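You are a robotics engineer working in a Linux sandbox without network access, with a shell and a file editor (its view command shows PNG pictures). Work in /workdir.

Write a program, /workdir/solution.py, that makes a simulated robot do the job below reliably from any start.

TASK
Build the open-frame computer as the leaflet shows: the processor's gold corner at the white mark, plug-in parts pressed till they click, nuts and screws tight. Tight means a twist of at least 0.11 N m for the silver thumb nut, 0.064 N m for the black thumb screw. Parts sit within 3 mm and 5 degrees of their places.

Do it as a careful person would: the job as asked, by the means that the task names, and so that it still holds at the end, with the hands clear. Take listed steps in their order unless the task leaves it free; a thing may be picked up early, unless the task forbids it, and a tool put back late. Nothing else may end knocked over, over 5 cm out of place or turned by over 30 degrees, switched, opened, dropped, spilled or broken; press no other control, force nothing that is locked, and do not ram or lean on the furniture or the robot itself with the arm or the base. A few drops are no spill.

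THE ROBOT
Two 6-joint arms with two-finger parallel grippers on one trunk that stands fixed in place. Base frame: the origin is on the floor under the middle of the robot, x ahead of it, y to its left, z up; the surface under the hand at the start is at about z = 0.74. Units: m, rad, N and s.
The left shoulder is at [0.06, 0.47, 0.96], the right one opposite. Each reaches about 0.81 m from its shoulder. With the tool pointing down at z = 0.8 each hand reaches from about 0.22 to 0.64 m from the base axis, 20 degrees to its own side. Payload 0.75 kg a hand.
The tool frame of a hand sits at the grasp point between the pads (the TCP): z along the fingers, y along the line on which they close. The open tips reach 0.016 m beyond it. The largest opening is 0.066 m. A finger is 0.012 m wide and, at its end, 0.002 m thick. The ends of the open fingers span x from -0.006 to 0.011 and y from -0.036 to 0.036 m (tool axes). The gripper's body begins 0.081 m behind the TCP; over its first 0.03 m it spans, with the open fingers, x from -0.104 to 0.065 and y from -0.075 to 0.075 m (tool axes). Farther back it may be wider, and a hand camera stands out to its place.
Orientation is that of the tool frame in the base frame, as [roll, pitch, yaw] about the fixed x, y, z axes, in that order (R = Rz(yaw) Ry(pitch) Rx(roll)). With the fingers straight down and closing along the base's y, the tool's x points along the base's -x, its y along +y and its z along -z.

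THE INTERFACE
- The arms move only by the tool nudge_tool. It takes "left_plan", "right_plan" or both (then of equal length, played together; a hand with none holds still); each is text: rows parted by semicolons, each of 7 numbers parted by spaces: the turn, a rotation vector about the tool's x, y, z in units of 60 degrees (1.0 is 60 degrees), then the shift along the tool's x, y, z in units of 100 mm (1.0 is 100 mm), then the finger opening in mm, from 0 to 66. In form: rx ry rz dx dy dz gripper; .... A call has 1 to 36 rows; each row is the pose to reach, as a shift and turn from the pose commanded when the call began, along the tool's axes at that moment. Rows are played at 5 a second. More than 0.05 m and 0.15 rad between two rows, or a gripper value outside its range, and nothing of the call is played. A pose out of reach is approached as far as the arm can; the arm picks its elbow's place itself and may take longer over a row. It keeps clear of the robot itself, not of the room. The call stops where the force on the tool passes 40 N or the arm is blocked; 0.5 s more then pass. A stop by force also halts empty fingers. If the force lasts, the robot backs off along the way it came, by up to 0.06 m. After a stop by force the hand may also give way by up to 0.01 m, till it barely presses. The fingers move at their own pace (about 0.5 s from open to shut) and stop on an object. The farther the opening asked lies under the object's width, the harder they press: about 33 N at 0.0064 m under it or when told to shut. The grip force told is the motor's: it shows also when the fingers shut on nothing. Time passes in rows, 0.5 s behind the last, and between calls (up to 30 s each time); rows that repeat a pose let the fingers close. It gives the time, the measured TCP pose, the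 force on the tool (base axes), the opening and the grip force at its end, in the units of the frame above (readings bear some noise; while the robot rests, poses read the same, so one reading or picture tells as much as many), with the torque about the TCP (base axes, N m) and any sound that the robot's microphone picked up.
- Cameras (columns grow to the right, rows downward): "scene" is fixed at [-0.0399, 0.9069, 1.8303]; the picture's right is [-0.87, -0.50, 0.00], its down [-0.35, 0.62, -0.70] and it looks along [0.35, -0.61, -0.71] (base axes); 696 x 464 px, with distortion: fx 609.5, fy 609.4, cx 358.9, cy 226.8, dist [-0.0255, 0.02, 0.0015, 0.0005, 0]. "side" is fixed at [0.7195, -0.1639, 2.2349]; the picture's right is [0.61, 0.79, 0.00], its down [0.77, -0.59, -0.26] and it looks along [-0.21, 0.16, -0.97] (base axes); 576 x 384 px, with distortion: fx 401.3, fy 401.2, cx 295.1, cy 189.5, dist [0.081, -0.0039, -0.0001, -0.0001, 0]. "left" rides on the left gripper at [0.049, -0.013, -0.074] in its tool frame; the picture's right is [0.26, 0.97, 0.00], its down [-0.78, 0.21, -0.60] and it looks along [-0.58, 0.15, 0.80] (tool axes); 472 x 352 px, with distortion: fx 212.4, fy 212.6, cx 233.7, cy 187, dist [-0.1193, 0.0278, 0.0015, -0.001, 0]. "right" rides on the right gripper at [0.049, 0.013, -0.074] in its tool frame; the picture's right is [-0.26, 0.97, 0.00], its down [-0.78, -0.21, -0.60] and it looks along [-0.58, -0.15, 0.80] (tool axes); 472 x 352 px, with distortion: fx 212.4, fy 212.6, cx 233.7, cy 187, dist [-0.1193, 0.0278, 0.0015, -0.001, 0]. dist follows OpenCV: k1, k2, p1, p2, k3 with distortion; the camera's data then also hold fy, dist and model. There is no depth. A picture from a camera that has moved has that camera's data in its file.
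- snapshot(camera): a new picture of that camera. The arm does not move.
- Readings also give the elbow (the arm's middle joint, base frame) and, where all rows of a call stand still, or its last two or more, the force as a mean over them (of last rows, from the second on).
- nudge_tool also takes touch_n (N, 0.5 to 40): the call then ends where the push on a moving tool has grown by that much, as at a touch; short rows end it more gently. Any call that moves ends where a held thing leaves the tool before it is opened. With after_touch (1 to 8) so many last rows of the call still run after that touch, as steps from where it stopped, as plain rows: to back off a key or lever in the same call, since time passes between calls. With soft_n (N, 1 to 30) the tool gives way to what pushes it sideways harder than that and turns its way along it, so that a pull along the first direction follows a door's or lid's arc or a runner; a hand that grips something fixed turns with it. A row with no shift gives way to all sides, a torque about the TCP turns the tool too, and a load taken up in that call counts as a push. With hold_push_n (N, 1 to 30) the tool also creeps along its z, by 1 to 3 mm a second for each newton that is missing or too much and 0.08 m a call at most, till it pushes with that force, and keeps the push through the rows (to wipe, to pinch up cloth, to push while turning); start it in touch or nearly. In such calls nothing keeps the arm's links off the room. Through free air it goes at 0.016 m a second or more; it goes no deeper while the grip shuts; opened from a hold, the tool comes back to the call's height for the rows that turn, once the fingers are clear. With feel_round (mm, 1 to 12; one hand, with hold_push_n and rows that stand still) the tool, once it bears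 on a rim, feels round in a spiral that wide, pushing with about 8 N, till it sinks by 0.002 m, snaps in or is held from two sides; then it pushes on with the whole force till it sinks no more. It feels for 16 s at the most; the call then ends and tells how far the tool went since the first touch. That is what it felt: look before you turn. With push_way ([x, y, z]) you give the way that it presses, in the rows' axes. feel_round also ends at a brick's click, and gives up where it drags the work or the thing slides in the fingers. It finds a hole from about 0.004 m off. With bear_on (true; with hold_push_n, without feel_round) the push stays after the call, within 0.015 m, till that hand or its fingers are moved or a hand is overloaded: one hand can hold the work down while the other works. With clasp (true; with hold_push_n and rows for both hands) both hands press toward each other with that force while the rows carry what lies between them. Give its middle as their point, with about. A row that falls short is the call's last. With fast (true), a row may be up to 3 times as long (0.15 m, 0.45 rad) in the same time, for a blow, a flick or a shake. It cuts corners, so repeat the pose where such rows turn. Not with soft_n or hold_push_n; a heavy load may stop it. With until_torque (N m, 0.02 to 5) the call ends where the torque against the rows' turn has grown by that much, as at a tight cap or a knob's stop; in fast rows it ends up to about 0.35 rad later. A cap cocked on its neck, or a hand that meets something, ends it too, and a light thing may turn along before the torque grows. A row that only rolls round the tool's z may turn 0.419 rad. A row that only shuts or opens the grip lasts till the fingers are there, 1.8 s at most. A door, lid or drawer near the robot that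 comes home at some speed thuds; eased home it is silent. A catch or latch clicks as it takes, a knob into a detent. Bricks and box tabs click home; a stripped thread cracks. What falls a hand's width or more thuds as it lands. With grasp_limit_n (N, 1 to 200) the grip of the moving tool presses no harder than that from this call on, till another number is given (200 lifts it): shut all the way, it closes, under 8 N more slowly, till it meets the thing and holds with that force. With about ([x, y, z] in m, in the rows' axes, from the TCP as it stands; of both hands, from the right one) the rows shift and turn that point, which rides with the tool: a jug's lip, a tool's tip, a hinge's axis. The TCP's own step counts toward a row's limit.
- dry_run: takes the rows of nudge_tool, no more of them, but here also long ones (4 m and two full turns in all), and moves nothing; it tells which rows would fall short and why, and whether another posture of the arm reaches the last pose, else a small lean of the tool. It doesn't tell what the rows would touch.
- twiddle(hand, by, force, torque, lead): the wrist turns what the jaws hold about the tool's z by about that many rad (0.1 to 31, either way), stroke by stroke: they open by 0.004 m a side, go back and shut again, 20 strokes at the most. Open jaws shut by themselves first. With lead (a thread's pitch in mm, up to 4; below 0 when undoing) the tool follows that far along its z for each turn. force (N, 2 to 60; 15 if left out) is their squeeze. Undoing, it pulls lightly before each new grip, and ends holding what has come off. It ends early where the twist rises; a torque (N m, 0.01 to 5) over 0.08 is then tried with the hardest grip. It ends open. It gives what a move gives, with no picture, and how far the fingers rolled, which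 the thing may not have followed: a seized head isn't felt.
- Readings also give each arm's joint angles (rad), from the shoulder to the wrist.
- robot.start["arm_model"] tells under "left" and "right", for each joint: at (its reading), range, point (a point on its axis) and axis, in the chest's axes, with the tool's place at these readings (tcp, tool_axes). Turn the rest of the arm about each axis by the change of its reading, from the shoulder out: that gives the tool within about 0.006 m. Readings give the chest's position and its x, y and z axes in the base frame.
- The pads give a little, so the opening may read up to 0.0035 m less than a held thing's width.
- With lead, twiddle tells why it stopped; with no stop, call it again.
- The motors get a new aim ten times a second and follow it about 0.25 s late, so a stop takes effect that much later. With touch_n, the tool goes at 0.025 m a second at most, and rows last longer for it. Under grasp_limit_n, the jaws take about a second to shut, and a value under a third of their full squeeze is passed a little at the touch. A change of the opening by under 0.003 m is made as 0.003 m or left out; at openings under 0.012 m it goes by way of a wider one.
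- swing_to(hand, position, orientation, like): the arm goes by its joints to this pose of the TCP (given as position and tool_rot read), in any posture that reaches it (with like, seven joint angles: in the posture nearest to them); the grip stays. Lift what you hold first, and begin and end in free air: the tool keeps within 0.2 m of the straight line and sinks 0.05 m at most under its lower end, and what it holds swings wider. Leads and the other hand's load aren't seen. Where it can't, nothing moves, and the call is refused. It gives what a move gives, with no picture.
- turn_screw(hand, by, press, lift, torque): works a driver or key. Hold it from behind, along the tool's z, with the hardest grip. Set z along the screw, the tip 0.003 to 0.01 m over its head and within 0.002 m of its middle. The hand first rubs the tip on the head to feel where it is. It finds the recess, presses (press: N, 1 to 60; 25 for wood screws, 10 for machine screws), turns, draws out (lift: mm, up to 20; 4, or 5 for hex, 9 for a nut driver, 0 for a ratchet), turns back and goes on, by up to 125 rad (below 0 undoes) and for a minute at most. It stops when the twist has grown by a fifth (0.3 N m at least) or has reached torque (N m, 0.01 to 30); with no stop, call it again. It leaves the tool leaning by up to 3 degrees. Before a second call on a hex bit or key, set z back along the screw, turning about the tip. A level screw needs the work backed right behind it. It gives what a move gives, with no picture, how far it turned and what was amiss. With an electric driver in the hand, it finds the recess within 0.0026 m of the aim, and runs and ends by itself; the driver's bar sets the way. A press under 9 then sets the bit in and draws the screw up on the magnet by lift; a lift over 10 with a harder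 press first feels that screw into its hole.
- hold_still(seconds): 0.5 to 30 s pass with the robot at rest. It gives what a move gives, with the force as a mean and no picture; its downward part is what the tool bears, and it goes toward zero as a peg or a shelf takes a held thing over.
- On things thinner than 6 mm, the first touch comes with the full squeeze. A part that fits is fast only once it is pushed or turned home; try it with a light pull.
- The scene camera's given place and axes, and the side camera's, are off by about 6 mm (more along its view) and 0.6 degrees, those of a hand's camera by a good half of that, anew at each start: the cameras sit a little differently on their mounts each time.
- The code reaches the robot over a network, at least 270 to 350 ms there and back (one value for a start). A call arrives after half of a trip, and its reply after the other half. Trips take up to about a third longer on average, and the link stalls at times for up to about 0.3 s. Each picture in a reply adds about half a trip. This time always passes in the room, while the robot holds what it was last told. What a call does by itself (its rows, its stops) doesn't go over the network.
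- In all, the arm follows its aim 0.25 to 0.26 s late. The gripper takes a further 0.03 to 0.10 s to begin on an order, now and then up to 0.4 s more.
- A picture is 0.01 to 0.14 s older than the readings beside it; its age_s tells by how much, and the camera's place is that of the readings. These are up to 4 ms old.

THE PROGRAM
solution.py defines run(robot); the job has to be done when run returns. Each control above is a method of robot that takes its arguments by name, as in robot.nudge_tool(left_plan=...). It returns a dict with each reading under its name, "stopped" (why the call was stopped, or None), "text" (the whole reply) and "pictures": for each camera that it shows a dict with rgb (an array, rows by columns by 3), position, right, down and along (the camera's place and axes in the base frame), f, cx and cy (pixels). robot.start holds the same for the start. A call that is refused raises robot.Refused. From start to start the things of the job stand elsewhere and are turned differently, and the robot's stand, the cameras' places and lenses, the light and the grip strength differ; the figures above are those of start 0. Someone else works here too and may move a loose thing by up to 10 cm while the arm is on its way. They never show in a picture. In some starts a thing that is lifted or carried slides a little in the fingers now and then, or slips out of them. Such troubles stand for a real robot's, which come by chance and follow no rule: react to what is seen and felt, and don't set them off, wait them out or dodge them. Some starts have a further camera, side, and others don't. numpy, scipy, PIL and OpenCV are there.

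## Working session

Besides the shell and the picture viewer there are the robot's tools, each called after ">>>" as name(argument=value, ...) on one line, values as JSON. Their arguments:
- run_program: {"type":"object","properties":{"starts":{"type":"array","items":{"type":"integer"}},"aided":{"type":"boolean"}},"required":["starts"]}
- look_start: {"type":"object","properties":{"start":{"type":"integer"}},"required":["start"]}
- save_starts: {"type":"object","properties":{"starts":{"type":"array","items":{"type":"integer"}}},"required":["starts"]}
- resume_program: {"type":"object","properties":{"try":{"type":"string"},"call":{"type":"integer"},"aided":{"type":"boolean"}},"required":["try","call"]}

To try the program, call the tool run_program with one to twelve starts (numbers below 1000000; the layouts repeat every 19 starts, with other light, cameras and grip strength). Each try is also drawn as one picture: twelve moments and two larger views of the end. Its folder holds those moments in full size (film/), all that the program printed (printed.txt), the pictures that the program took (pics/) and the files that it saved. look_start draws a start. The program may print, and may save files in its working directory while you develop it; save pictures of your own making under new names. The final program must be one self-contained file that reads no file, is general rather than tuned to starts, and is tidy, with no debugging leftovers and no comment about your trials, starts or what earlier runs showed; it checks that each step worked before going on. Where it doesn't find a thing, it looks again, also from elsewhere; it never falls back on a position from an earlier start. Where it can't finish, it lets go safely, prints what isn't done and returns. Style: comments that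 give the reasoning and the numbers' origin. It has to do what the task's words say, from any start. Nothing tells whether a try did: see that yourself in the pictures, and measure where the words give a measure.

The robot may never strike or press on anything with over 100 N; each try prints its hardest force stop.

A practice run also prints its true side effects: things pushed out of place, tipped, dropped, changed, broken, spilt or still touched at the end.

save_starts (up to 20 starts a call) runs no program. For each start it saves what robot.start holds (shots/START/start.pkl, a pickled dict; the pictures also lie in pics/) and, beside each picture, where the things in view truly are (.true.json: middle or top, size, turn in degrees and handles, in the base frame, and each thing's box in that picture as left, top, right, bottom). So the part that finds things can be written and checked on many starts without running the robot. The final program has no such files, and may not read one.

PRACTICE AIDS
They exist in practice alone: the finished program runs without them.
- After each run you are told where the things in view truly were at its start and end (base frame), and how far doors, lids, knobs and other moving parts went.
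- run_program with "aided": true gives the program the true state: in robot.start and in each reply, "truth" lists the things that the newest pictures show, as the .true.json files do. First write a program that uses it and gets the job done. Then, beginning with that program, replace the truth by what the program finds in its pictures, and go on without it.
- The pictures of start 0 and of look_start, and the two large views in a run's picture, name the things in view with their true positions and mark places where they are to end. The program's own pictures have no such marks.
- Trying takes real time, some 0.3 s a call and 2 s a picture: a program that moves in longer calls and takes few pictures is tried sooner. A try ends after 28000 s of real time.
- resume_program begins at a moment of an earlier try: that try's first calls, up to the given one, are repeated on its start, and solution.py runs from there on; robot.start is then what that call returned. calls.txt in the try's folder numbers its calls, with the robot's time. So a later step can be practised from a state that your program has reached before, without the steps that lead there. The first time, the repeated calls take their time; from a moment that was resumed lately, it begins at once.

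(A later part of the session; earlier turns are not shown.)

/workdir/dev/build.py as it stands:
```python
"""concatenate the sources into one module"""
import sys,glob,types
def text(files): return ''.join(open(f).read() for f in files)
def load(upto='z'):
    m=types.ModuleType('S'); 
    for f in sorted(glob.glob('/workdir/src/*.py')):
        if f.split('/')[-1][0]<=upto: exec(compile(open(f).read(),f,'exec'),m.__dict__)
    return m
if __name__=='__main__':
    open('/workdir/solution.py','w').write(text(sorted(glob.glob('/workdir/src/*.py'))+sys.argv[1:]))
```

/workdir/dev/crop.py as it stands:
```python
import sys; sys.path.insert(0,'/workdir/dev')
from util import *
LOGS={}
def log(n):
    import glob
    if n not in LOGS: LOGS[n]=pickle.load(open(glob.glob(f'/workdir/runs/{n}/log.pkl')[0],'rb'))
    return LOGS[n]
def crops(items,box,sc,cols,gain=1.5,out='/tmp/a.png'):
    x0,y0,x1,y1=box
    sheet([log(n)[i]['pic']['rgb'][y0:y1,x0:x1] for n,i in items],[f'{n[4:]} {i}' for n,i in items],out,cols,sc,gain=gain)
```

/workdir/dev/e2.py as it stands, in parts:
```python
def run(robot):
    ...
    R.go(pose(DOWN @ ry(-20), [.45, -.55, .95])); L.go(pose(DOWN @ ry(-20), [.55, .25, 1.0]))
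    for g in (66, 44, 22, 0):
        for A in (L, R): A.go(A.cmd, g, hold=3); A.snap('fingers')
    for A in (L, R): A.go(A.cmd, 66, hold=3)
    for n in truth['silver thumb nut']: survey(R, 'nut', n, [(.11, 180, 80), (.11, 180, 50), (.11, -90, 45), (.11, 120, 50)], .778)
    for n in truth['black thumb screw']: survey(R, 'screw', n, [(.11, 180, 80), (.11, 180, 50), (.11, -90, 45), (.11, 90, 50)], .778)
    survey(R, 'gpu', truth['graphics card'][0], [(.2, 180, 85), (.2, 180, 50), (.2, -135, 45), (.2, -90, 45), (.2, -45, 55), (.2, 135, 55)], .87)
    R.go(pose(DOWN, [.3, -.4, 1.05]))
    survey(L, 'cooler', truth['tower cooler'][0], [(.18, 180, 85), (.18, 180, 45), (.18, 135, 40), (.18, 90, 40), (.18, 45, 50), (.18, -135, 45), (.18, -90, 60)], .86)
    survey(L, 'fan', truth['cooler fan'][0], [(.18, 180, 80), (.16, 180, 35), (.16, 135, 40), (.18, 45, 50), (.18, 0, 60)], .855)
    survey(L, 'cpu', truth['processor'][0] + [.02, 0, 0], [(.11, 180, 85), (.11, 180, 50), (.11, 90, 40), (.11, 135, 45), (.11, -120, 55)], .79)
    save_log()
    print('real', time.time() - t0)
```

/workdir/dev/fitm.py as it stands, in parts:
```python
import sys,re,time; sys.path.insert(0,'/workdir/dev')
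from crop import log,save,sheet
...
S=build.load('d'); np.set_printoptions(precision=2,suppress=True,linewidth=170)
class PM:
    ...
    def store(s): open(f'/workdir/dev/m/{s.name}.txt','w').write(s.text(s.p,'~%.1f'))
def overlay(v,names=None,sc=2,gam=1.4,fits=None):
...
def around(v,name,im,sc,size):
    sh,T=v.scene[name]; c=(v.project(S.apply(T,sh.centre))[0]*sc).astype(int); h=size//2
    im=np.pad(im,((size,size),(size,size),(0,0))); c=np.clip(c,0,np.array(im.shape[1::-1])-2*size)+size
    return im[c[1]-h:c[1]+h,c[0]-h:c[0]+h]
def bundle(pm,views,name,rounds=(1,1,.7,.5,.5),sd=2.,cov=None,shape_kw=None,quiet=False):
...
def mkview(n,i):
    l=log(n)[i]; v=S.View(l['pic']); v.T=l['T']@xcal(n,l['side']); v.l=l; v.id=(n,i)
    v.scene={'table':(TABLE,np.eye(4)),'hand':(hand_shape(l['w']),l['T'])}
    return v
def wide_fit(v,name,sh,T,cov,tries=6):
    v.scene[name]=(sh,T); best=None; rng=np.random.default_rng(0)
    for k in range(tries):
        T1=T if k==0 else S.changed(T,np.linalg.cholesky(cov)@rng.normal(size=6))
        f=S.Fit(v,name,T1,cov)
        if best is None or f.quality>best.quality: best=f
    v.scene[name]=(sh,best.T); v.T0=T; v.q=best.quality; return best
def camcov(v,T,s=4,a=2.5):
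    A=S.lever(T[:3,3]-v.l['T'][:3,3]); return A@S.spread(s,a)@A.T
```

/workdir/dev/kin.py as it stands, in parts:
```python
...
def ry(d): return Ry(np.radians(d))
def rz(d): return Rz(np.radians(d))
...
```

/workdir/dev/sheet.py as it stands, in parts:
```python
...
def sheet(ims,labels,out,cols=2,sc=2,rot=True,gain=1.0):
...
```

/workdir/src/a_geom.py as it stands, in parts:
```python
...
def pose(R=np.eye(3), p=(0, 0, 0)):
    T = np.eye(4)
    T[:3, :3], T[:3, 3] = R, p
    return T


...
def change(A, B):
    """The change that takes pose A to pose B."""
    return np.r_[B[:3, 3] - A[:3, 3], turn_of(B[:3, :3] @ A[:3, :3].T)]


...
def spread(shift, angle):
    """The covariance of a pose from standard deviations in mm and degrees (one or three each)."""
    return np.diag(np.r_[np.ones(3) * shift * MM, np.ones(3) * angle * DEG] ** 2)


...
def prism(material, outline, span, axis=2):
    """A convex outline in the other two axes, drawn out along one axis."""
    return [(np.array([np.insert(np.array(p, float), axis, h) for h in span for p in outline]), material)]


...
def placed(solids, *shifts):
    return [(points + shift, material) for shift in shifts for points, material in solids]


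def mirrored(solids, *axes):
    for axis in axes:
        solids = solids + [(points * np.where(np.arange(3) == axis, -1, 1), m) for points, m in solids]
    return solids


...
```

View /tmp/a.png

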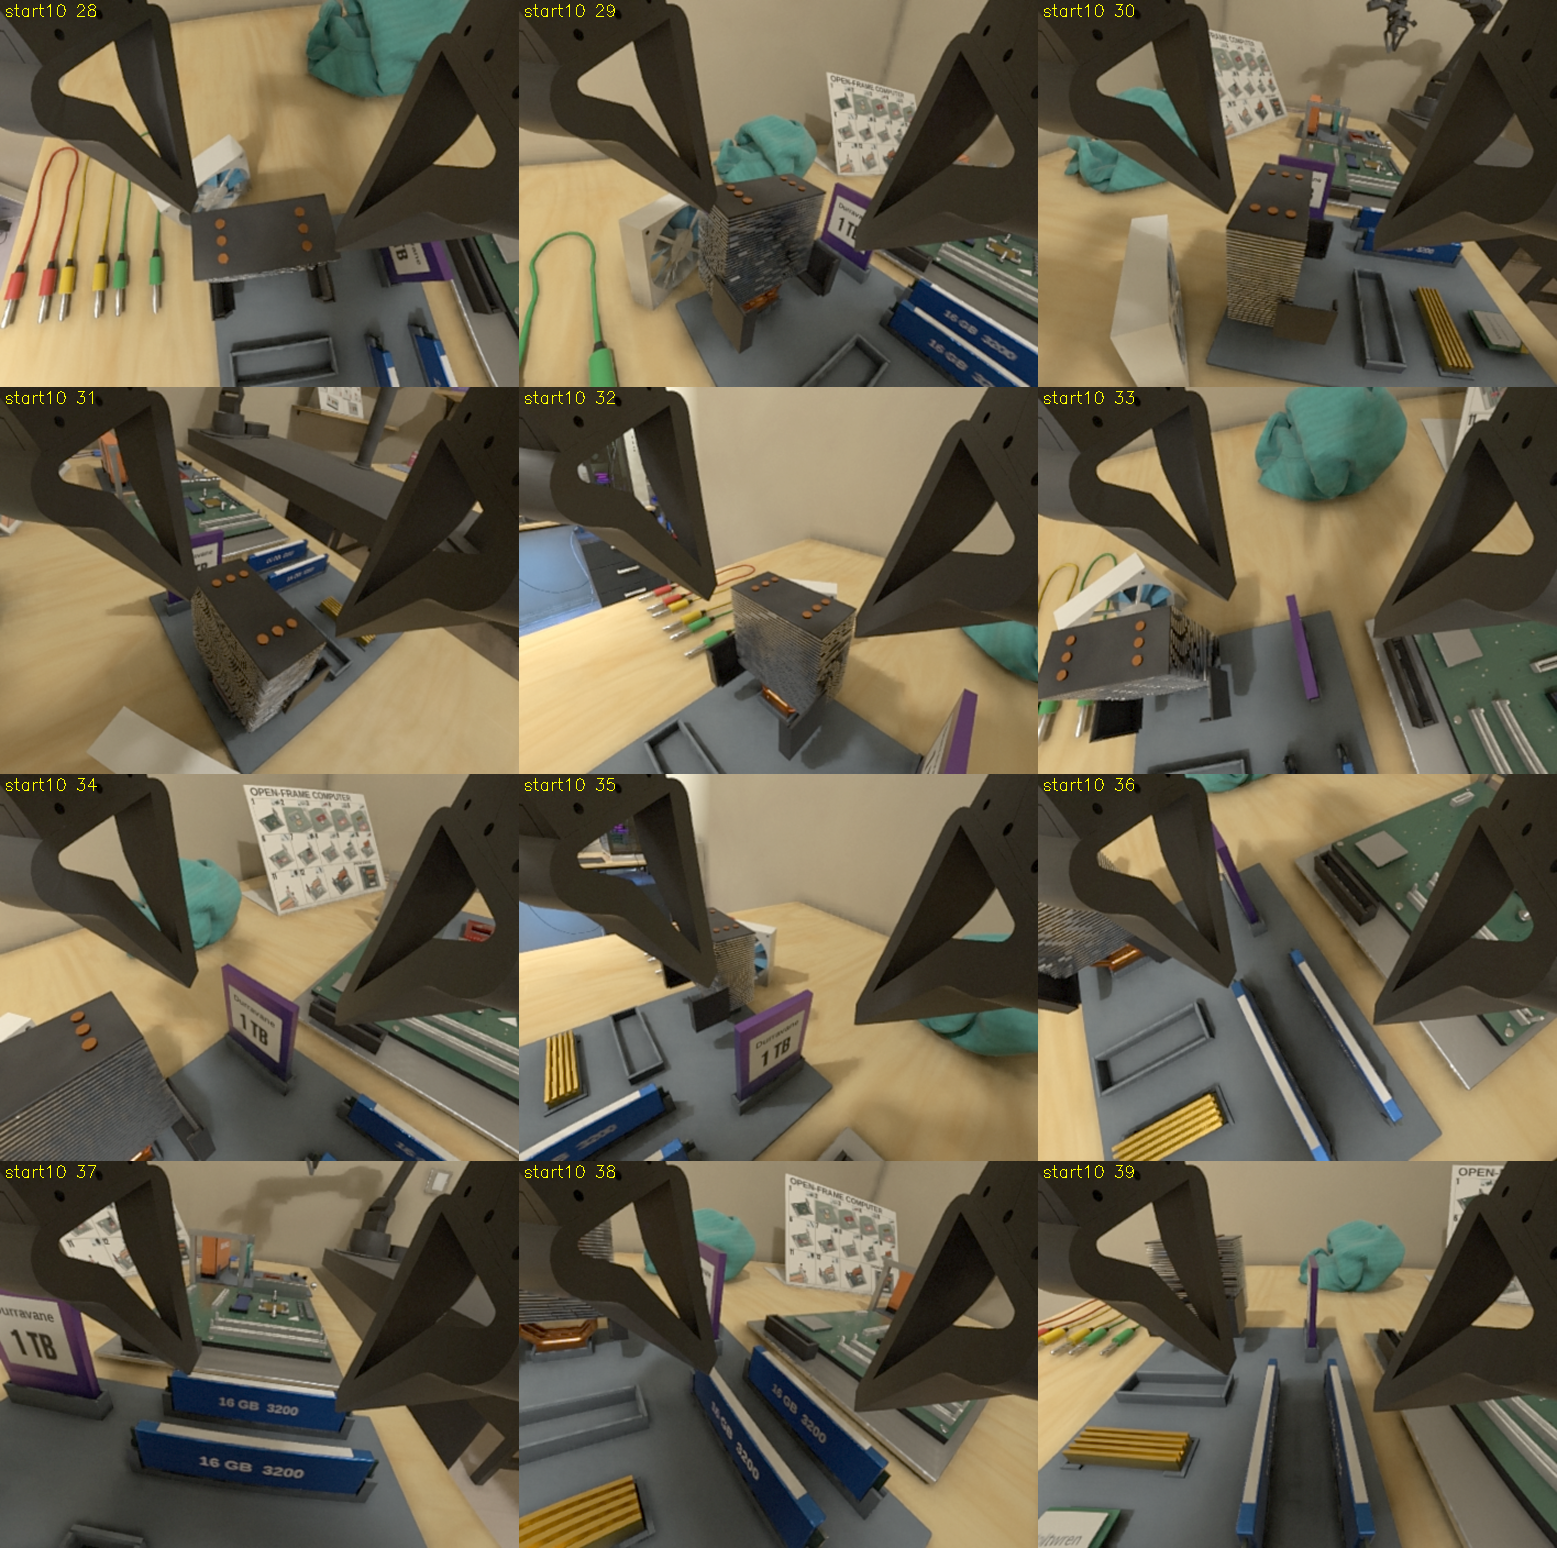

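```bash
cd /workdir; export OMP_NUM_THREADS=1; cat > dev/m/ltray.txt <<'E'
TRAY + placed(CPU, (-115, 55, 14)) + placed(SHIELD, (-55, 55, 6)) + placed(RAM, (-50, -40, 6), (-50, -88, 6)) + placed(DISK, (100, -75, 6)) + (placed(COOLER, (100, 50, 6)) if MODE == 0 else placed(FAN, (10, 50, 6)))
#
def fence(m, x, y, w, z): return mirrored(box(m, (x, x + w), y + w, z), 0) + mirrored(box(m, x, (y, y + w), z), 1)
MODE = globals().get('MODE', 0)
TRAY = (box('mat', 150, 115, (0, 6)) + placed(fence('mat', ~13.5, ~47, ~3, (6, ~16)), (10, 50, 0))
  + placed(fence('mat', ~36, ~4.5, ~3, (6, ~20)), (100, -75, 0)) + placed(fence('mat', ~67.5, ~2, ~3, (6, ~14)), (-50, -40, 0), (-50, -88, 0))
  + placed(fence('mat', ~18, ~18, ~3, (6, ~10)), (100, 50, 0)) + placed(box('mat', 12, 12, (6, 14)), (-115, 55, 0)))
L, C = ~16.5, ~8
CPU = box('board', 20, 20, (0, ~2)) + prism('metal', [(L, L), (L, -L), (-L, -L), (-L, L - C), (-L + C, L)], (2, 5)) + prism('gold', [(-19.7, 19.7), (-19.7, ~9), (~-9, 19.7)], (1, 2.1))
FB = ~5
SHIELD = box('gold', 11, 40, (0, FB)) + placed(box('gold', ~1.2, 40, (FB, 13)), *[(k * ~4.9, 0, 0) for k in (-2, -1, 0, 1, 2)])
RL, RT = ~64, ~38.5
RAM = box('board', 66.6, 0.8, (0, ~31)) + box('navy', RL, ~3.5, (~8, RT)) + box('white', ~50, ~3.2, (RT, RT + 0.2))
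DISK = box('purple', 35, 3.5, (0, 100)) + box('white', ~28, 3.6, (~28, ~88))
CX, CY, CT = ~22.5, ~46, ~120
COOLER = (box('fins', CX, CY, (~30, CT - 1.5)) + box('grey', CX, CY, (CT - 1.5, CT)) + placed(rod('copper', (0, 0), ~3, (CT, CT + 1.5), sides=12), *[(i * ~12, j * ~26, 0) for i in (-1, 0, 1) for j in (-1, 1)])
  + box('copper', ~17, ~17, (0, ~12)) + mirrored(box('black', (~-50, ~-12), (~46.5, ~49.5), (~20, ~55)), 1))
FAN = box('white', 12.5, 46, (0, 92))
E
cat > /tmp/t1.py <<'E'
import sys; sys.path.insert(0,'/workdir/dev')
from fitm import *
pm=PM('ltray'); V=[]
T=S.at(412,320,740)
for i in range(24,41):
    v=mkview('004_start10',i); f=wide_fit(v,'o',pm.shape,T,camcov(v,T,5,3),4); V.append(v); print(i,'%.2f'%f.quality,S.change(T,f.T)*[1e3,1e3,1e3,57,57,57])
bundle(pm,V,'o',cov=S.spread(15,6),sd=3.)
pm.store(); pickle.dump([v.scene['o'][1] for v in V],open('/tmp/lt.pkl','wb'))
sheet([overlay(V[k],['o'],2)[96:-96,96:-96] for k in (2,3,5,14)],[2,3,5,14],'/tmp/a.png',2,1)
E
python3 /tmp/t1.py
```

```text
24 0.38 [ -5.89 -11.27  -2.08  -2.27   0.48   4.09]
25 0.43 [ 4.42 -4.51  3.52 -2.74  0.59  4.39]
26 0.33 [ 7.57 -8.79  4.33 -2.06 -0.16  4.56]
27 0.31 [-11.3   -9.32  -5.7   -2.85   0.46   3.6 ]
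28 0.31 [  2.21 -14.96   3.17  -2.16   0.51   3.32]
29 0.37 [10.52 -8.19  7.13 -2.55 -0.08  5.27]
30 0.29 [ 11.   -12.75   6.82  -1.89  -0.4    4.47]
31 0.38 [  5.57 -17.29   3.63  -2.2   -0.38   3.56]
32 0.19 [10.13 -9.92 -0.97 -2.44  0.4   3.63]
33 0.26 [  5.61 -13.82   2.8   -2.61   1.41   3.02]
34 0.36 [ -3.34 -11.12   1.7   -2.95   1.52   4.22]
35 0.34 [-12.89 -12.77  -8.22  -2.97   1.04   3.78]
36 0.40 [-9.91 -4.27 -1.53 -1.39  1.31  4.28]
37 0.46 [ 0.59  1.57  0.65 -1.51  1.16  4.84]
38 0.46 [-1.78  6.35 -0.79 -1.95  0.91  5.14]
39 0.37 [-10.54   2.03  -5.83  -2.75   1.73   4.6 ]
40 0.40 [-11.14  -0.09  -6.06  -2.89   0.37   4.21]
s 1 q 0.378 dp 7.13 | s 1 q 0.401 dp 2.05 | s 0.7 q 0.418 dp 1.00 | s 0.5 q 0.432 dp 0.99 | s 0.5 q 0.434 dp 0.56 | 
TRAY + placed(CPU, (-115, 55, 14)) + placed(SHIELD, (-55, 55, 6)) + placed(RAM, (-50, -40, 6), (-50, -88, 6)) + placed(DISK, (100, -75, 6)) + (placed(COOLER, (100, 50, 6)) if MODE == 0 else placed(FAN, (10, 50, 6)))
#
def fence(m, x, y, w, z): return mirrored(box(m, (x, x + w), y + w, z), 0) + mirrored(box(m, x, (y, y + w), z), 1)
MODE = globals().get('MODE', 0)
TRAY = (box('mat', 150, 115, (0, 6)) + placed(fence('mat', 13.8, 47.6, 2.2, (6, 17.2)), (10, 50, 0))
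  + placed(fence('mat', 37.5, 5.5, 0.9, (6, 26.4)), (100, -75, 0)) + placed(fence('mat', 68.8, 1.8, 1.8, (6, 15.2)), (-50, -40, 0), (-50, -88, 0))
  + placed(fence('mat', 17.0?, 19.3?, 1.4?, (6, 13.5?)), (100, 50, 0)) + placed(box('mat', 12, 12, (6, 14)), (-115, 55, 0)))
L, C = 17.1, 6.2?
CPU = box('board', 20, 20, (0, 2.5)) + prism('metal', [(L, L), (L, -L), (-L, -L), (-L, L - C), (-L + C, L)], (2, 5)) + prism('gold', [(-19.7, 19.7), (-19.7, 9.0?), (-9.0?, 19.7)], (1, 2.1))
FB = 5.1?
SHIELD = box('gold', 11, 40, (0, FB)) + placed(box('gold', 1.4, 40, (FB, 13)), *[(k * 5.0, 0, 0) for k in (-2, -1, 0, 1, 2)])
RL, RT = 62.2, 39.8
RAM = box('board', 66.6, 0.8, (0, 35.7)) + box('navy', RL, 3.2, (8.4?, RT)) + box('white', 50.6, 3.2, (RT, RT + 0.2))
DISK = box('purple', 35, 3.5, (0, 100)) + box('white', 27.6, 3.6, (37.2, 88.5))
CX, CY, CT = 21.8, 45.7, 121.9
COOLER = (box('fins', CX, CY, (32.2, CT - 1.5)) + box('grey', CX, CY, (CT - 1.5, CT)) + placed(rod('copper', (0, 0), 3.4, (CT, CT + 1.5), sides=12), *[(i * 11.3, j * 26.1, 0) for i in (-1, 0, 1) for j in (-1, 1)])
  + box('copper', 15.7?, 15.7, (0, 15.3?)) + mirrored(box('black', (-50.7, -11.2?), (45.2, 48.9), (25.8?, 57.7)), 1))
FAN = box('white', 12.5, 46, (0, 92))
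```

View /tmp/a.png

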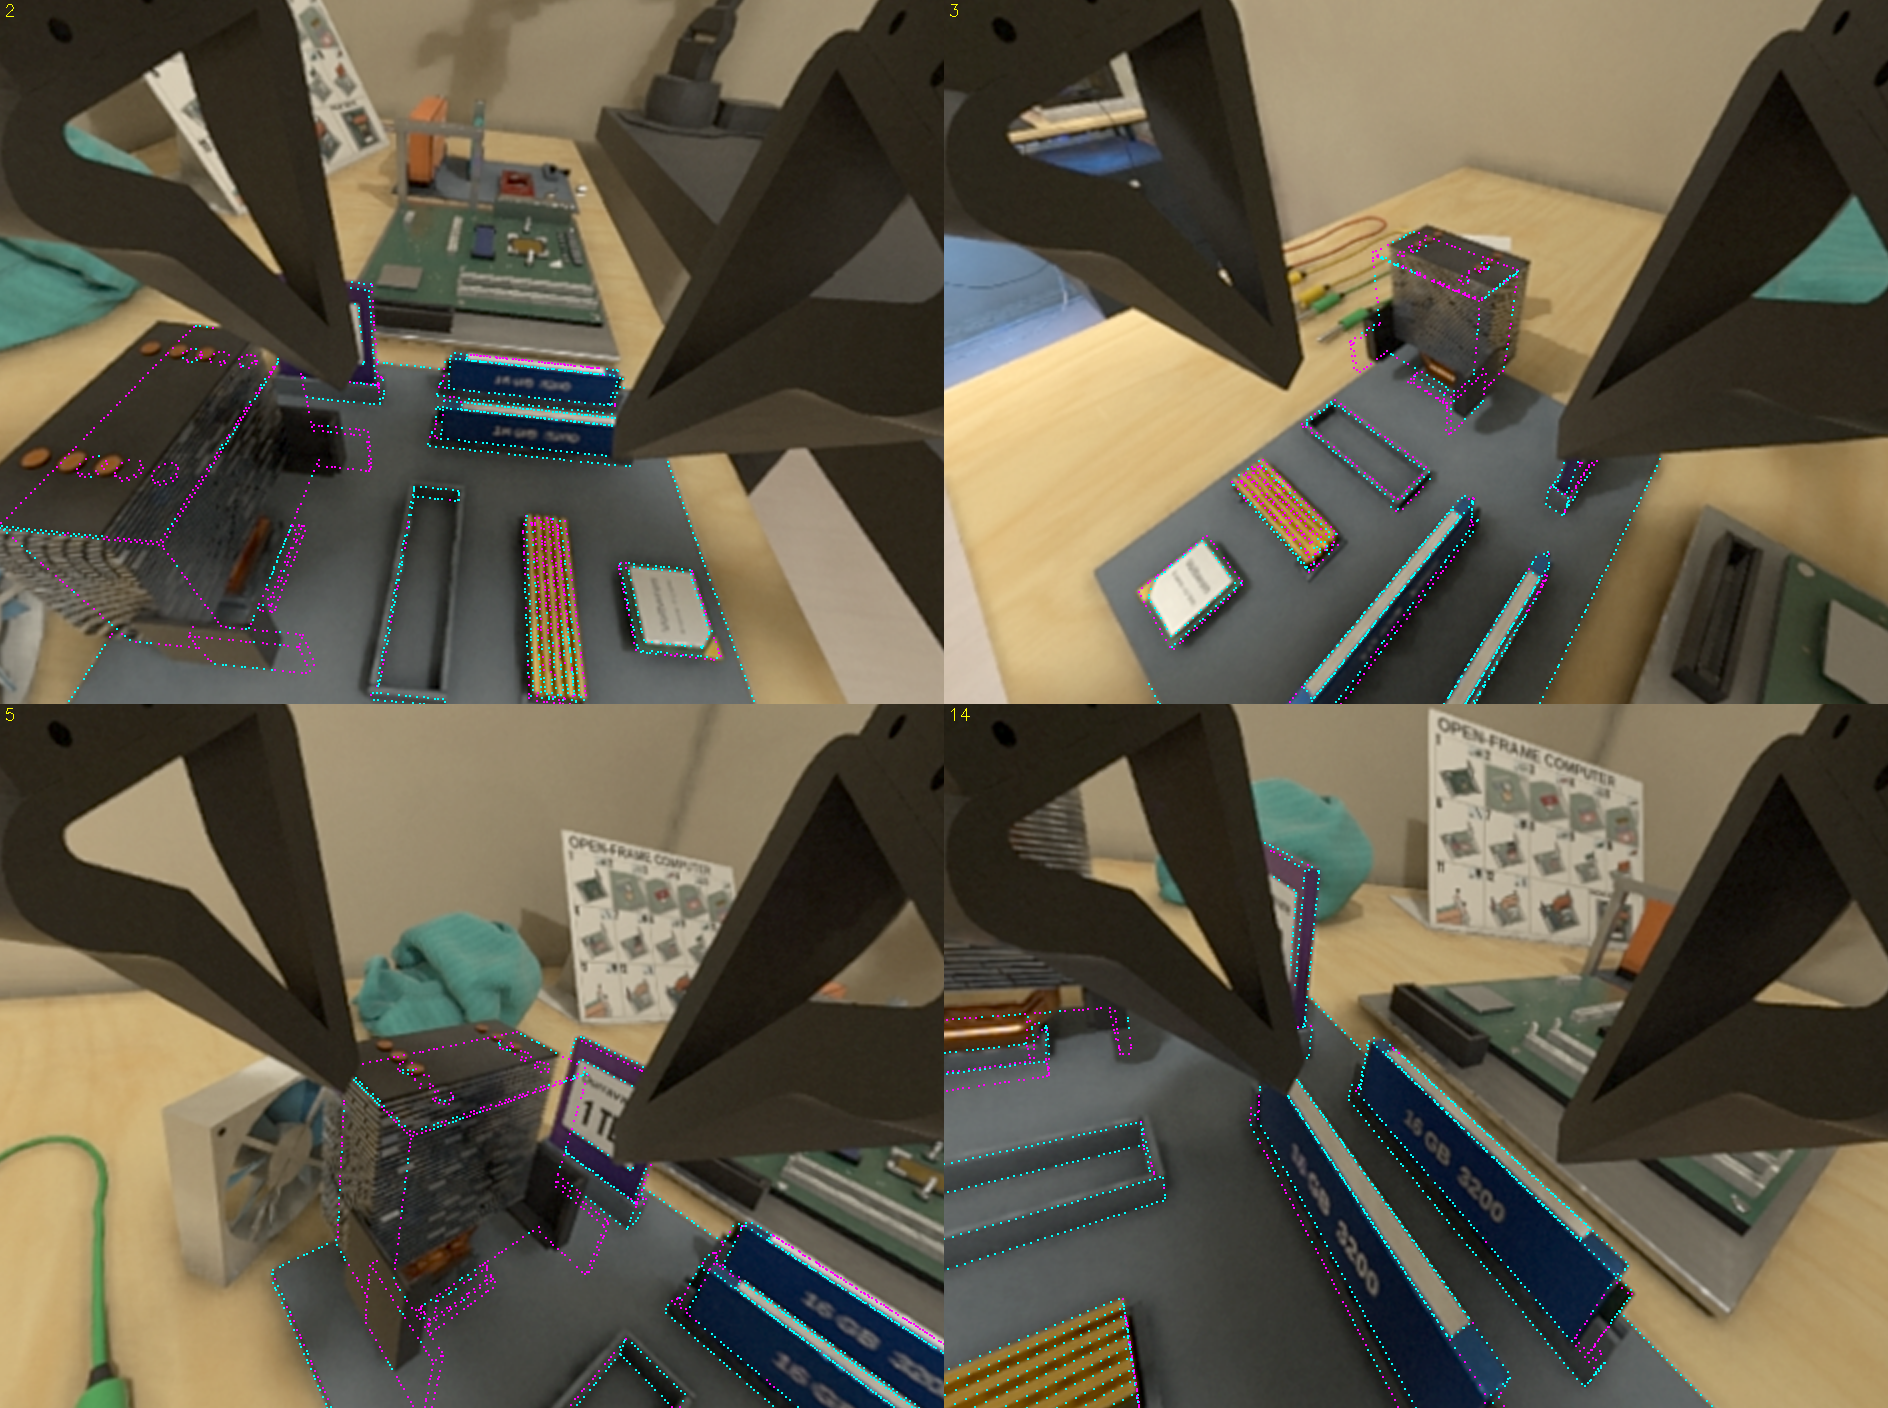

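```bash
cd /workdir; export OMP_NUM_THREADS=1; python3 - <<'E'
import sys; sys.path.insert(0,'dev')
from crop import *
crops([('005_start4',i) for i in (29,30,31,32,33,34,35)]+[('005_start13',i) for i in (29,30,31,32,33,34)]+[('005_start9',i) for i in (30,31,32)],(130,20,340,230),2,4)
E
```

```text
(no output)
```

View /tmp/a.png

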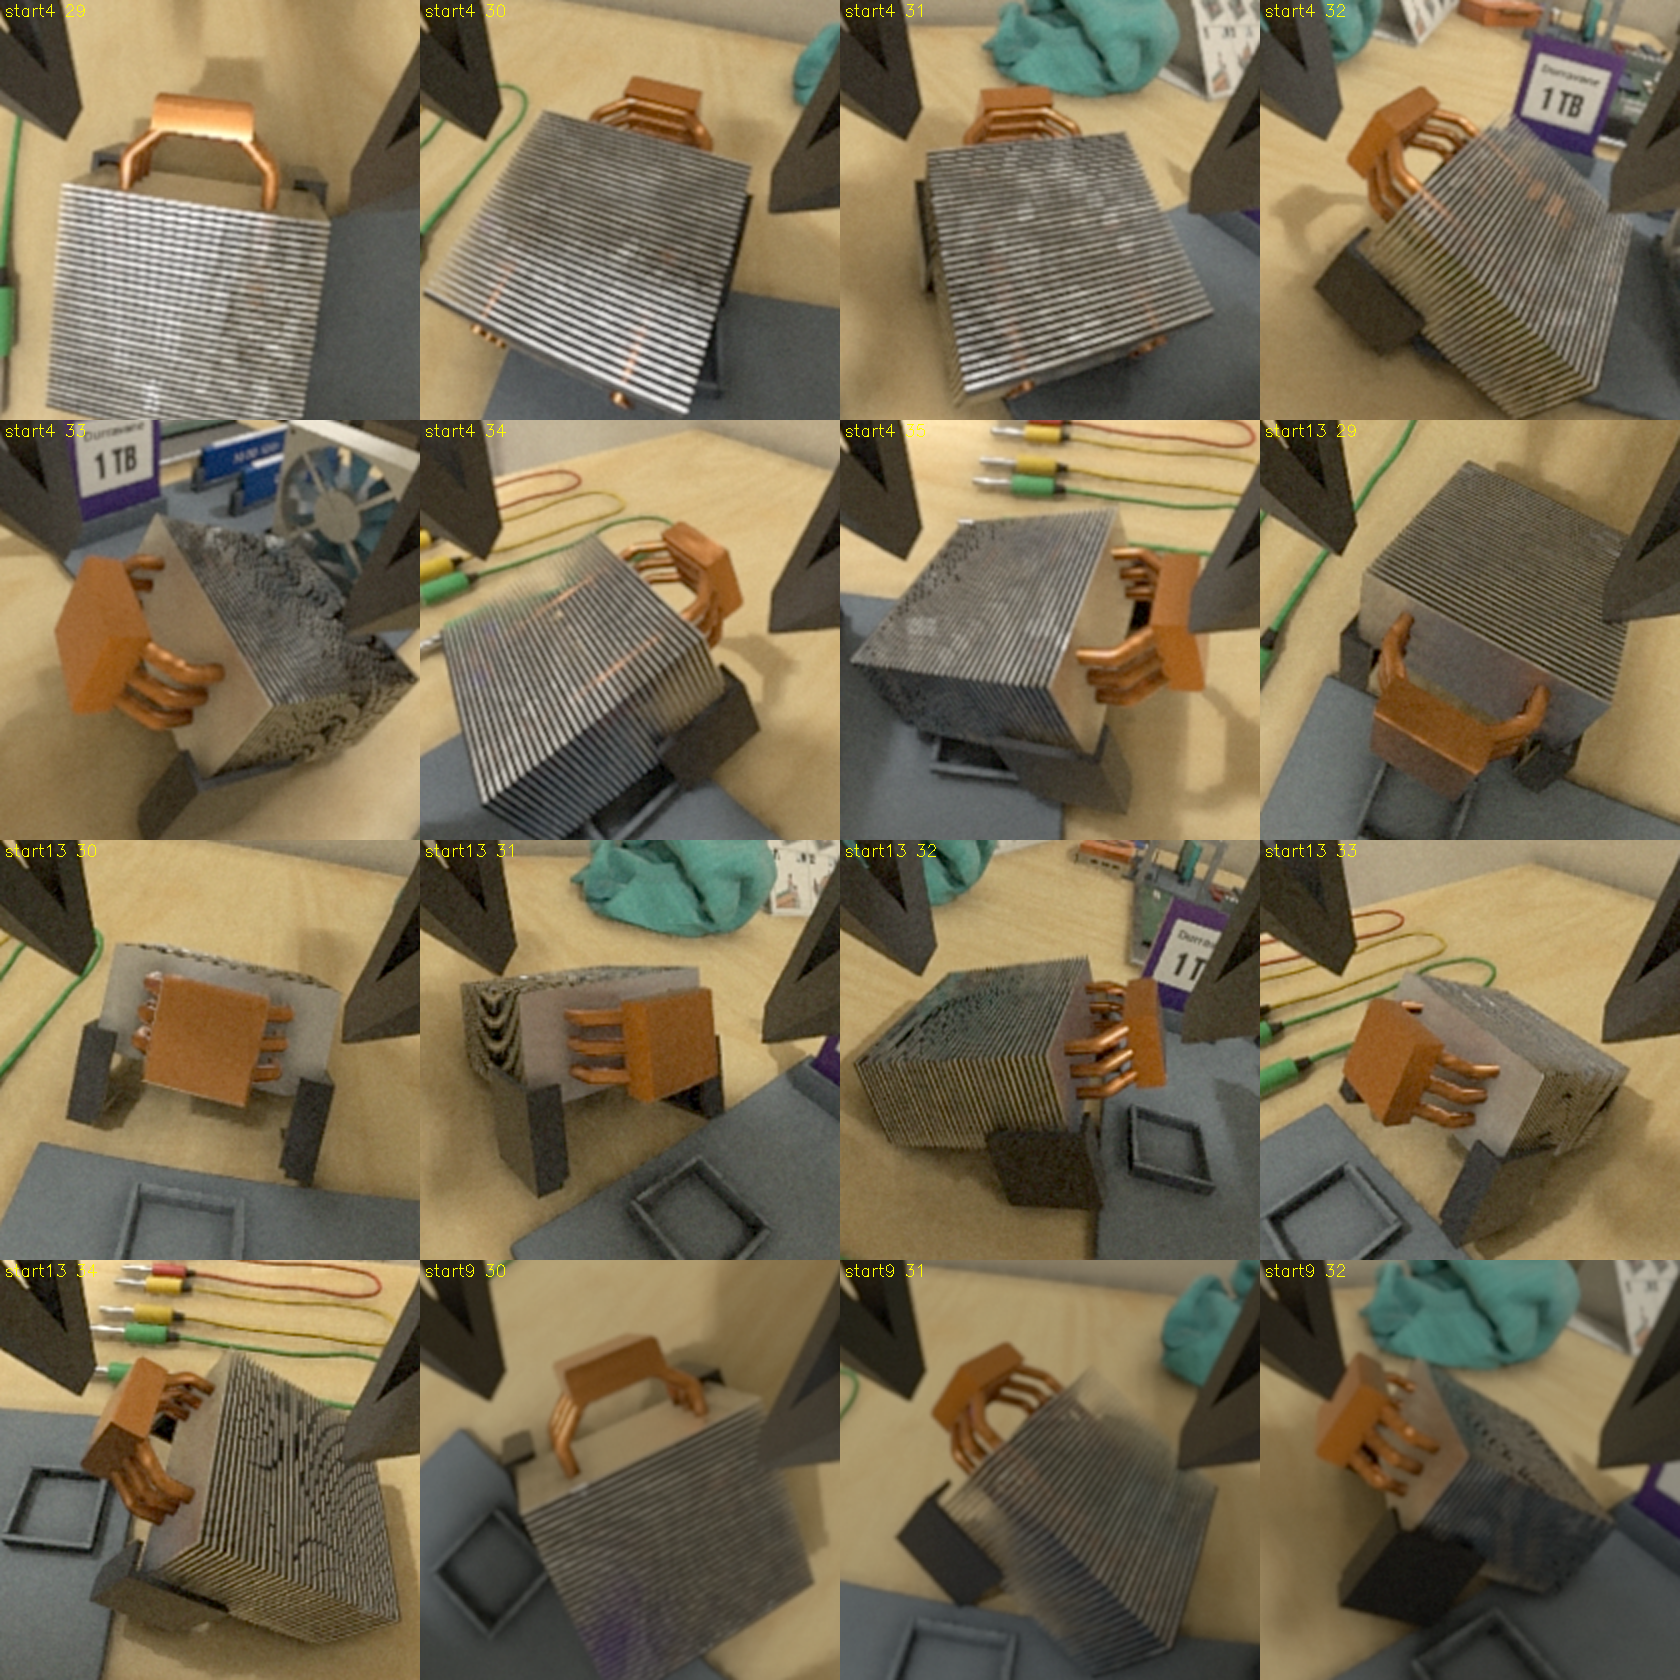

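```bash
cd /workdir; export OMP_NUM_THREADS=1; cat > dev/m/cooler.txt <<'E'
(box('fins', CX, CY, (FB, CT - 1.5)) + box('grey', CX, CY, (CT - 1.5, CT)) + box('metal', CX, CY, (FB - 1, FB))
 + box('copper', ~16.5, ~16.5, (0, ~12))
 + placed(mirrored(rod('copper', (0, PY), 3, (CT, 122), sides=12) + rod('copper', (0, PY), 2.8, (PZ, FB - 1), sides=8)
    + prism('copper', [(14, 12), (~16.5, ~9), (PY + 2.8, PZ), (PY - 2.8, PZ + 2)], 2.8 * np.array([-1, 1]), axis=0), 1), (-PX, 0, 0), (0, 0, 0), (PX, 0, 0))
 + mirrored(box('black', (GX, ~-14), (GY, ~49.5), (GB, GT)) + box('black', (GX, ~-22.5), (~39, GY), (GB, GB + 3)) + box('black', (GX, GX + 2), (~42.5, GY), (GB + 3, GT)), 1))
#
CX, CY, CT, FB = ~22.3, ~45.7, ~120.5, ~32
PX, PY, PZ = ~11.5, ~26, ~21
GX, GY, GB, GT = ~-50.7, ~46.8, ~24, ~58
E
cat >> dev/fitm.py <<'E'
def truths(n,name):
    out={}
    for l in log(n):
        for t in (l['truth'] if isinstance(l['truth'],list) else (l['truth'] or {}).get('things',[])):
            if t['name']==name: out[tuple(np.round(t['centre'],2))]=t
    return list(out.values())
def crops_of(V,name,sc=3,size=520,cols=4,out='/tmp/a.png'):
    sheet([around(v,name,overlay(v,[name],sc),sc,size) for v in V],['%s %d %.2f'%(v.id[0][9:],v.id[1],getattr(v,'q',0)) for v in V],out,cols,1)
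E
cat > /tmp/t1.py <<'E'
import sys; sys.path.insert(0,'/workdir/dev')
from fitm import *
pm=PM('cooler'); V=[]
for n in ('005_start4','005_start13','005_start9','004_start10'):
    t=truths(n,'tower cooler')[0]; print(t)
    R=S.rz(t['yaw']+90)@S.ry(-t['tilt']); T=S.pose(R,np.array(t['centre'])-R@[-.0143,0,.061])
    for i,l in enumerate(log(n)):
        if l['tag']!='cooler': continue
        v=mkview(n,i); Tc=T@S.at(0,0,61); f=wide_fit(v,'o',pm.shape,T,camcov(v,T,5,3),8); V.append(v); print(i,'%.2f'%f.quality,S.change(T,f.T)*[1e3,1e3,1e3,57,57,57])
bundle(pm,V,'o',cov=S.spread(15,6),sd=3.)
pm.store(); pickle.dump({v.id:v.scene['o'][1] for v in V},open('/tmp/cooler.pkl','wb'))
crops_of([V[k] for k in (0,3,4,6,8,9,10,12,15,20,21,23)],'o',2.2,450)
E
python3 /tmp/t1.py
```

```text
{'name': 'tower cooler', 'centre': [0.554, 0.398, 0.781], 'size': [0.099, 0.073, 0.122], 'yaw': -105.0, 'tilt': 114, 'foot_top_z': [0.719, 0.843]}
29 0.33 [-3.01  5.7   3.36 -5.21 -0.38  1.76]
30 0.39 [-1.32  5.83 -7.62 -3.81  2.71  2.13]
31 0.35 [ 0.47  3.33 -5.78 -5.85  3.78  0.66]
32 0.33 [ 0.74  3.69  0.72 -4.62  2.1   1.09]
33 0.32 [-2.13  4.1  -1.18 -5.02  0.77  1.79]
34 0.30 [-4.28  6.07  0.3  -4.19 -0.15  0.86]
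35 0.33 [-3.99  6.74 -5.88 -4.27  1.29  0.9 ]
{'name': 'tower cooler', 'centre': [0.593, 0.4, 0.776], 'size': [0.099, 0.073, 0.122], 'yaw': 88.0, 'tilt': 119, 'foot_top_z': [0.714, 0.838]}
29 0.27 [ 6.98 -1.17  0.16 -2.05 -0.07 -0.53]
30 0.35 [ 5.88  2.72  1.31 -1.67  0.49  0.14]
31 0.33 [ 9.17  7.36  1.2  -0.25 -0.88  0.85]
32 0.29 [ 7.91  0.92 -0.22 -1.4  -1.06 -0.56]
33 0.38 [ 2.09 -3.07 -5.05 -1.94  1.37  0.14]
34 0.25 [ 3.43 -2.   -5.63 -3.39  0.95 -0.43]
{'name': 'tower cooler', 'centre': [0.6, 0.349, 0.78], 'size': [0.099, 0.073, 0.122], 'yaw': -24.0, 'tilt': 118, 'foot_top_z': [0.716, 0.844]}
30 0.33 [ 2.67 -5.41 -7.24  0.69  1.97  4.03]
31 0.32 [-1.31 -0.02  2.03 -1.45  0.93  4.19]
32 0.41 [ 1.61  6.05 -2.3   0.73  3.2   6.1 ]
33 0.35 [ 4.35 -2.98 -2.17  1.3   3.96  4.29]
34 0.43 [-0.78 -5.54 -5.95  2.57 -1.74  2.1 ]
35 0.37 [ 0.94 -5.16 -2.69  0.14 -0.31  3.63]
{'name': 'tower cooler', 'centre': [0.512, 0.37, 0.807], 'size': [0.099, 0.073, 0.122], 'yaw': -90.0, 'tilt': 0, 'foot_top_z': [0.746, 0.868]}
28 0.43 [-0.54 -5.81 -0.11 -0.96  0.26  3.17]
29 0.26 [ 8.7   2.09  6.49 -3.03  0.13  4.64]
30 0.28 [ 7.05 -4.48  5.81 -2.25  0.29  3.74]
31 0.33 [  1.92 -10.33   3.42  -2.79   0.03   3.84]
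32 0.35 [-4.7  -3.73 -6.75 -3.3   0.06  3.93]
s 1 q 0.360 dp 2.32 | s 1 q 0.378 dp 1.64 | s 0.7 q 0.391 dp 0.60 | s 0.5 q 0.413 dp 0.39 | s 0.5 q 0.419 dp 0.46 | 
(box('fins', CX, CY, (FB, CT - 1.5)) + box('grey', CX, CY, (CT - 1.5, CT)) + box('metal', CX, CY, (FB - 1, FB))
 + box('copper', 16.5, 16.7, (0, 11.8))
 + placed(mirrored(rod('copper', (0, PY), 3, (CT, 122), sides=12) + rod('copper', (0, PY), 2.8, (PZ, FB - 1), sides=8)
    + prism('copper', [(14, 12), (15.1?, 10.5?), (PY + 2.8, PZ), (PY - 2.8, PZ + 2)], 2.8 * np.array([-1, 1]), axis=0), 1), (-PX, 0, 0), (0, 0, 0), (PX, 0, 0))
 + mirrored(box('black', (GX, -12.1), (GY, 48.9), (GB, GT)) + box('black', (GX, -21.5?), (35.8, GY), (GB, GB + 3)) + box('black', (GX, GX + 2), (38.7, GY), (GB + 3, GT)), 1))
#
CX, CY, CT, FB = 21.6, 45.3, 119.8, 34.6
PX, PY, PZ = 10.7, 25.7, 22.6
GX, GY, GB, GT = -50.4, 46.1, 27.5, 62.9
```

View /tmp/a.png

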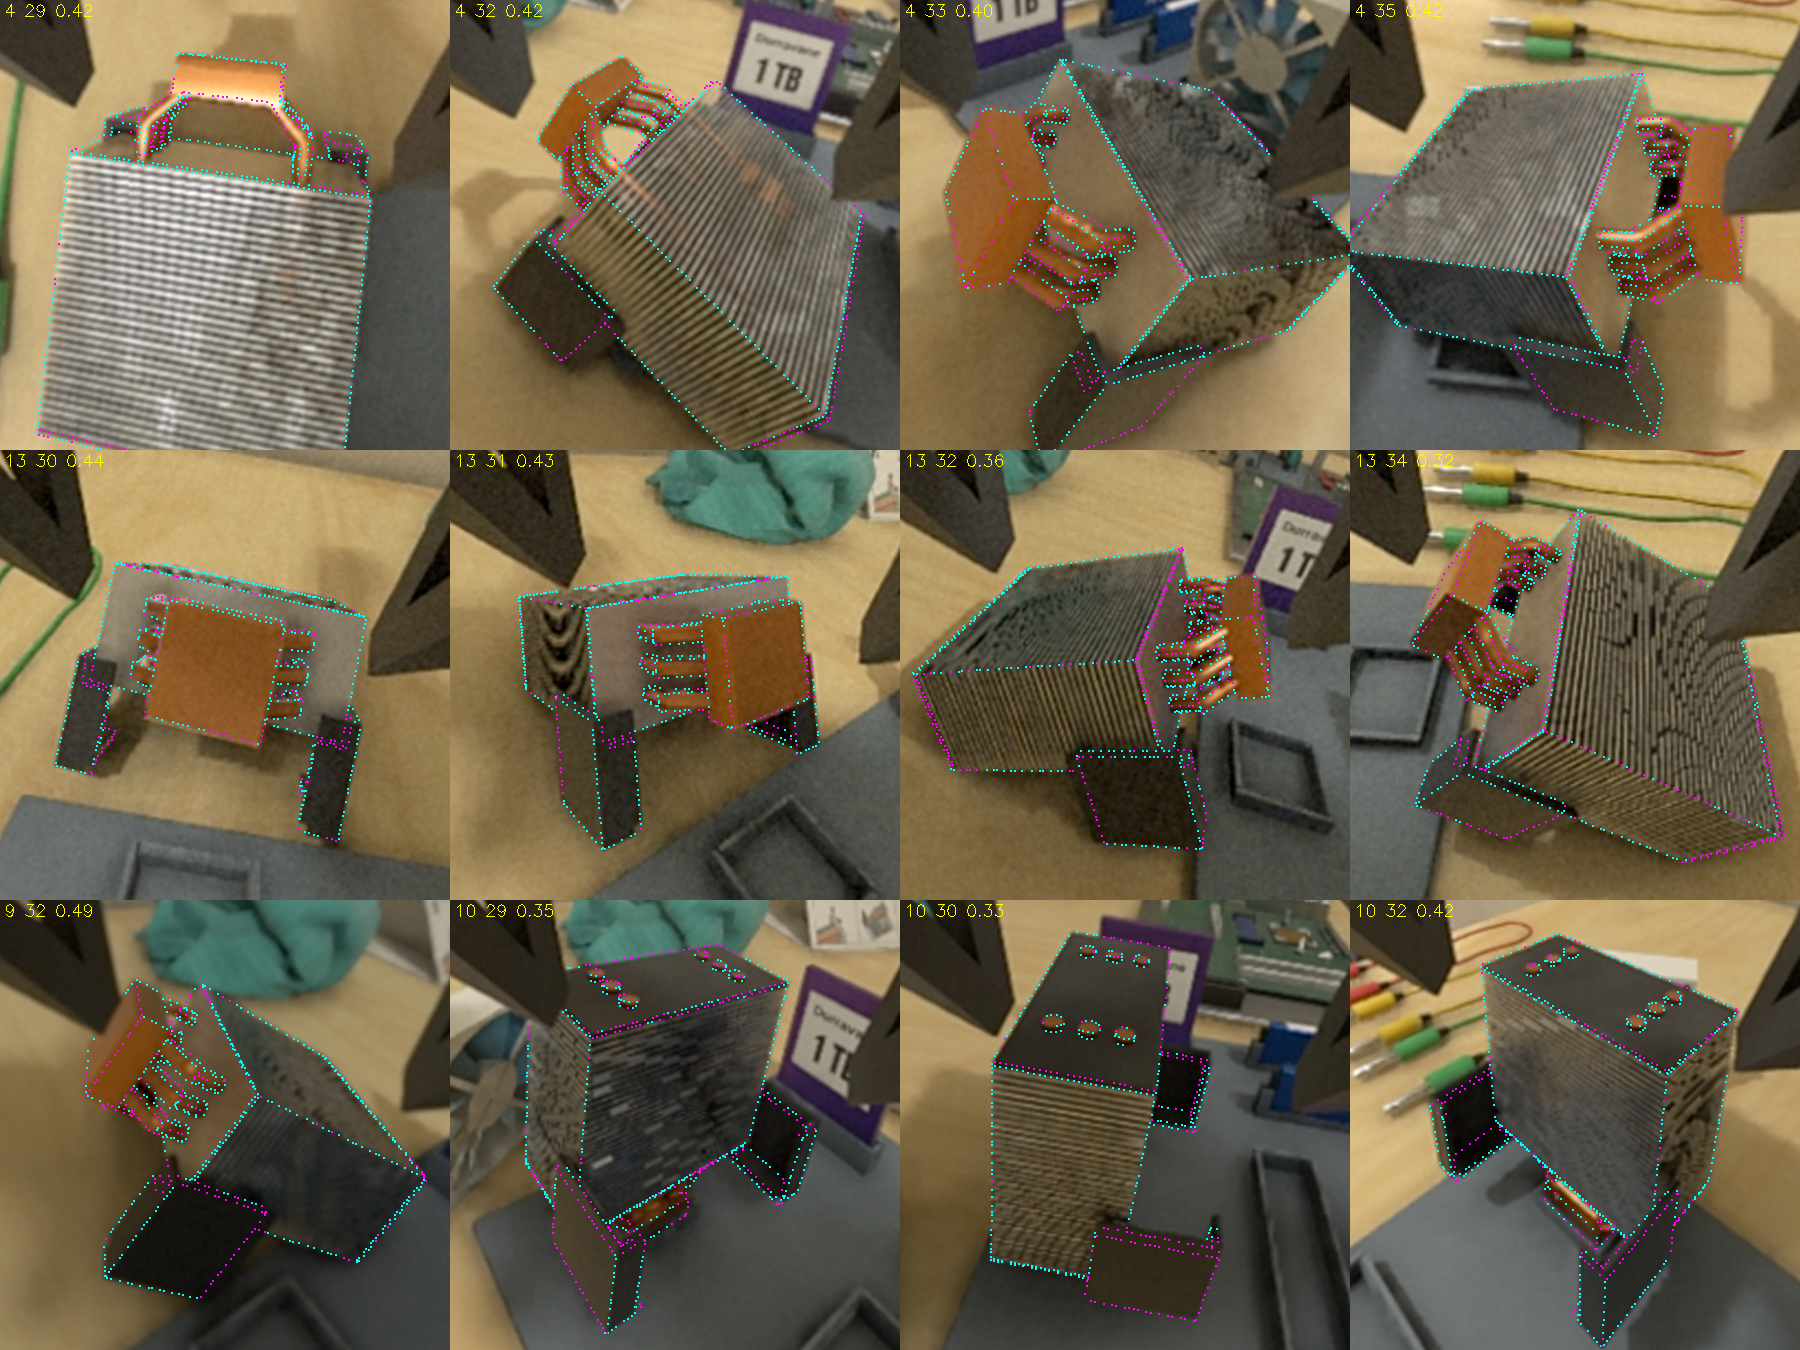

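```bash
cd /workdir; export OMP_NUM_THREADS=1; python3 - <<'E'
import sys; sys.path.insert(0,'dev')
from crop import *
crops([('005_start4',i) for i in (36,37,38,39,40)]+[('005_start13',i) for i in (35,36,39)],(130,20,340,230),2,4)
crops([('004_start10',i) for i in (14,15,16,17,18,19,20,21,22,23)],(40,0,432,280),1.5,3,out='/tmp/b.png')
E
```

```text
(no output)
```

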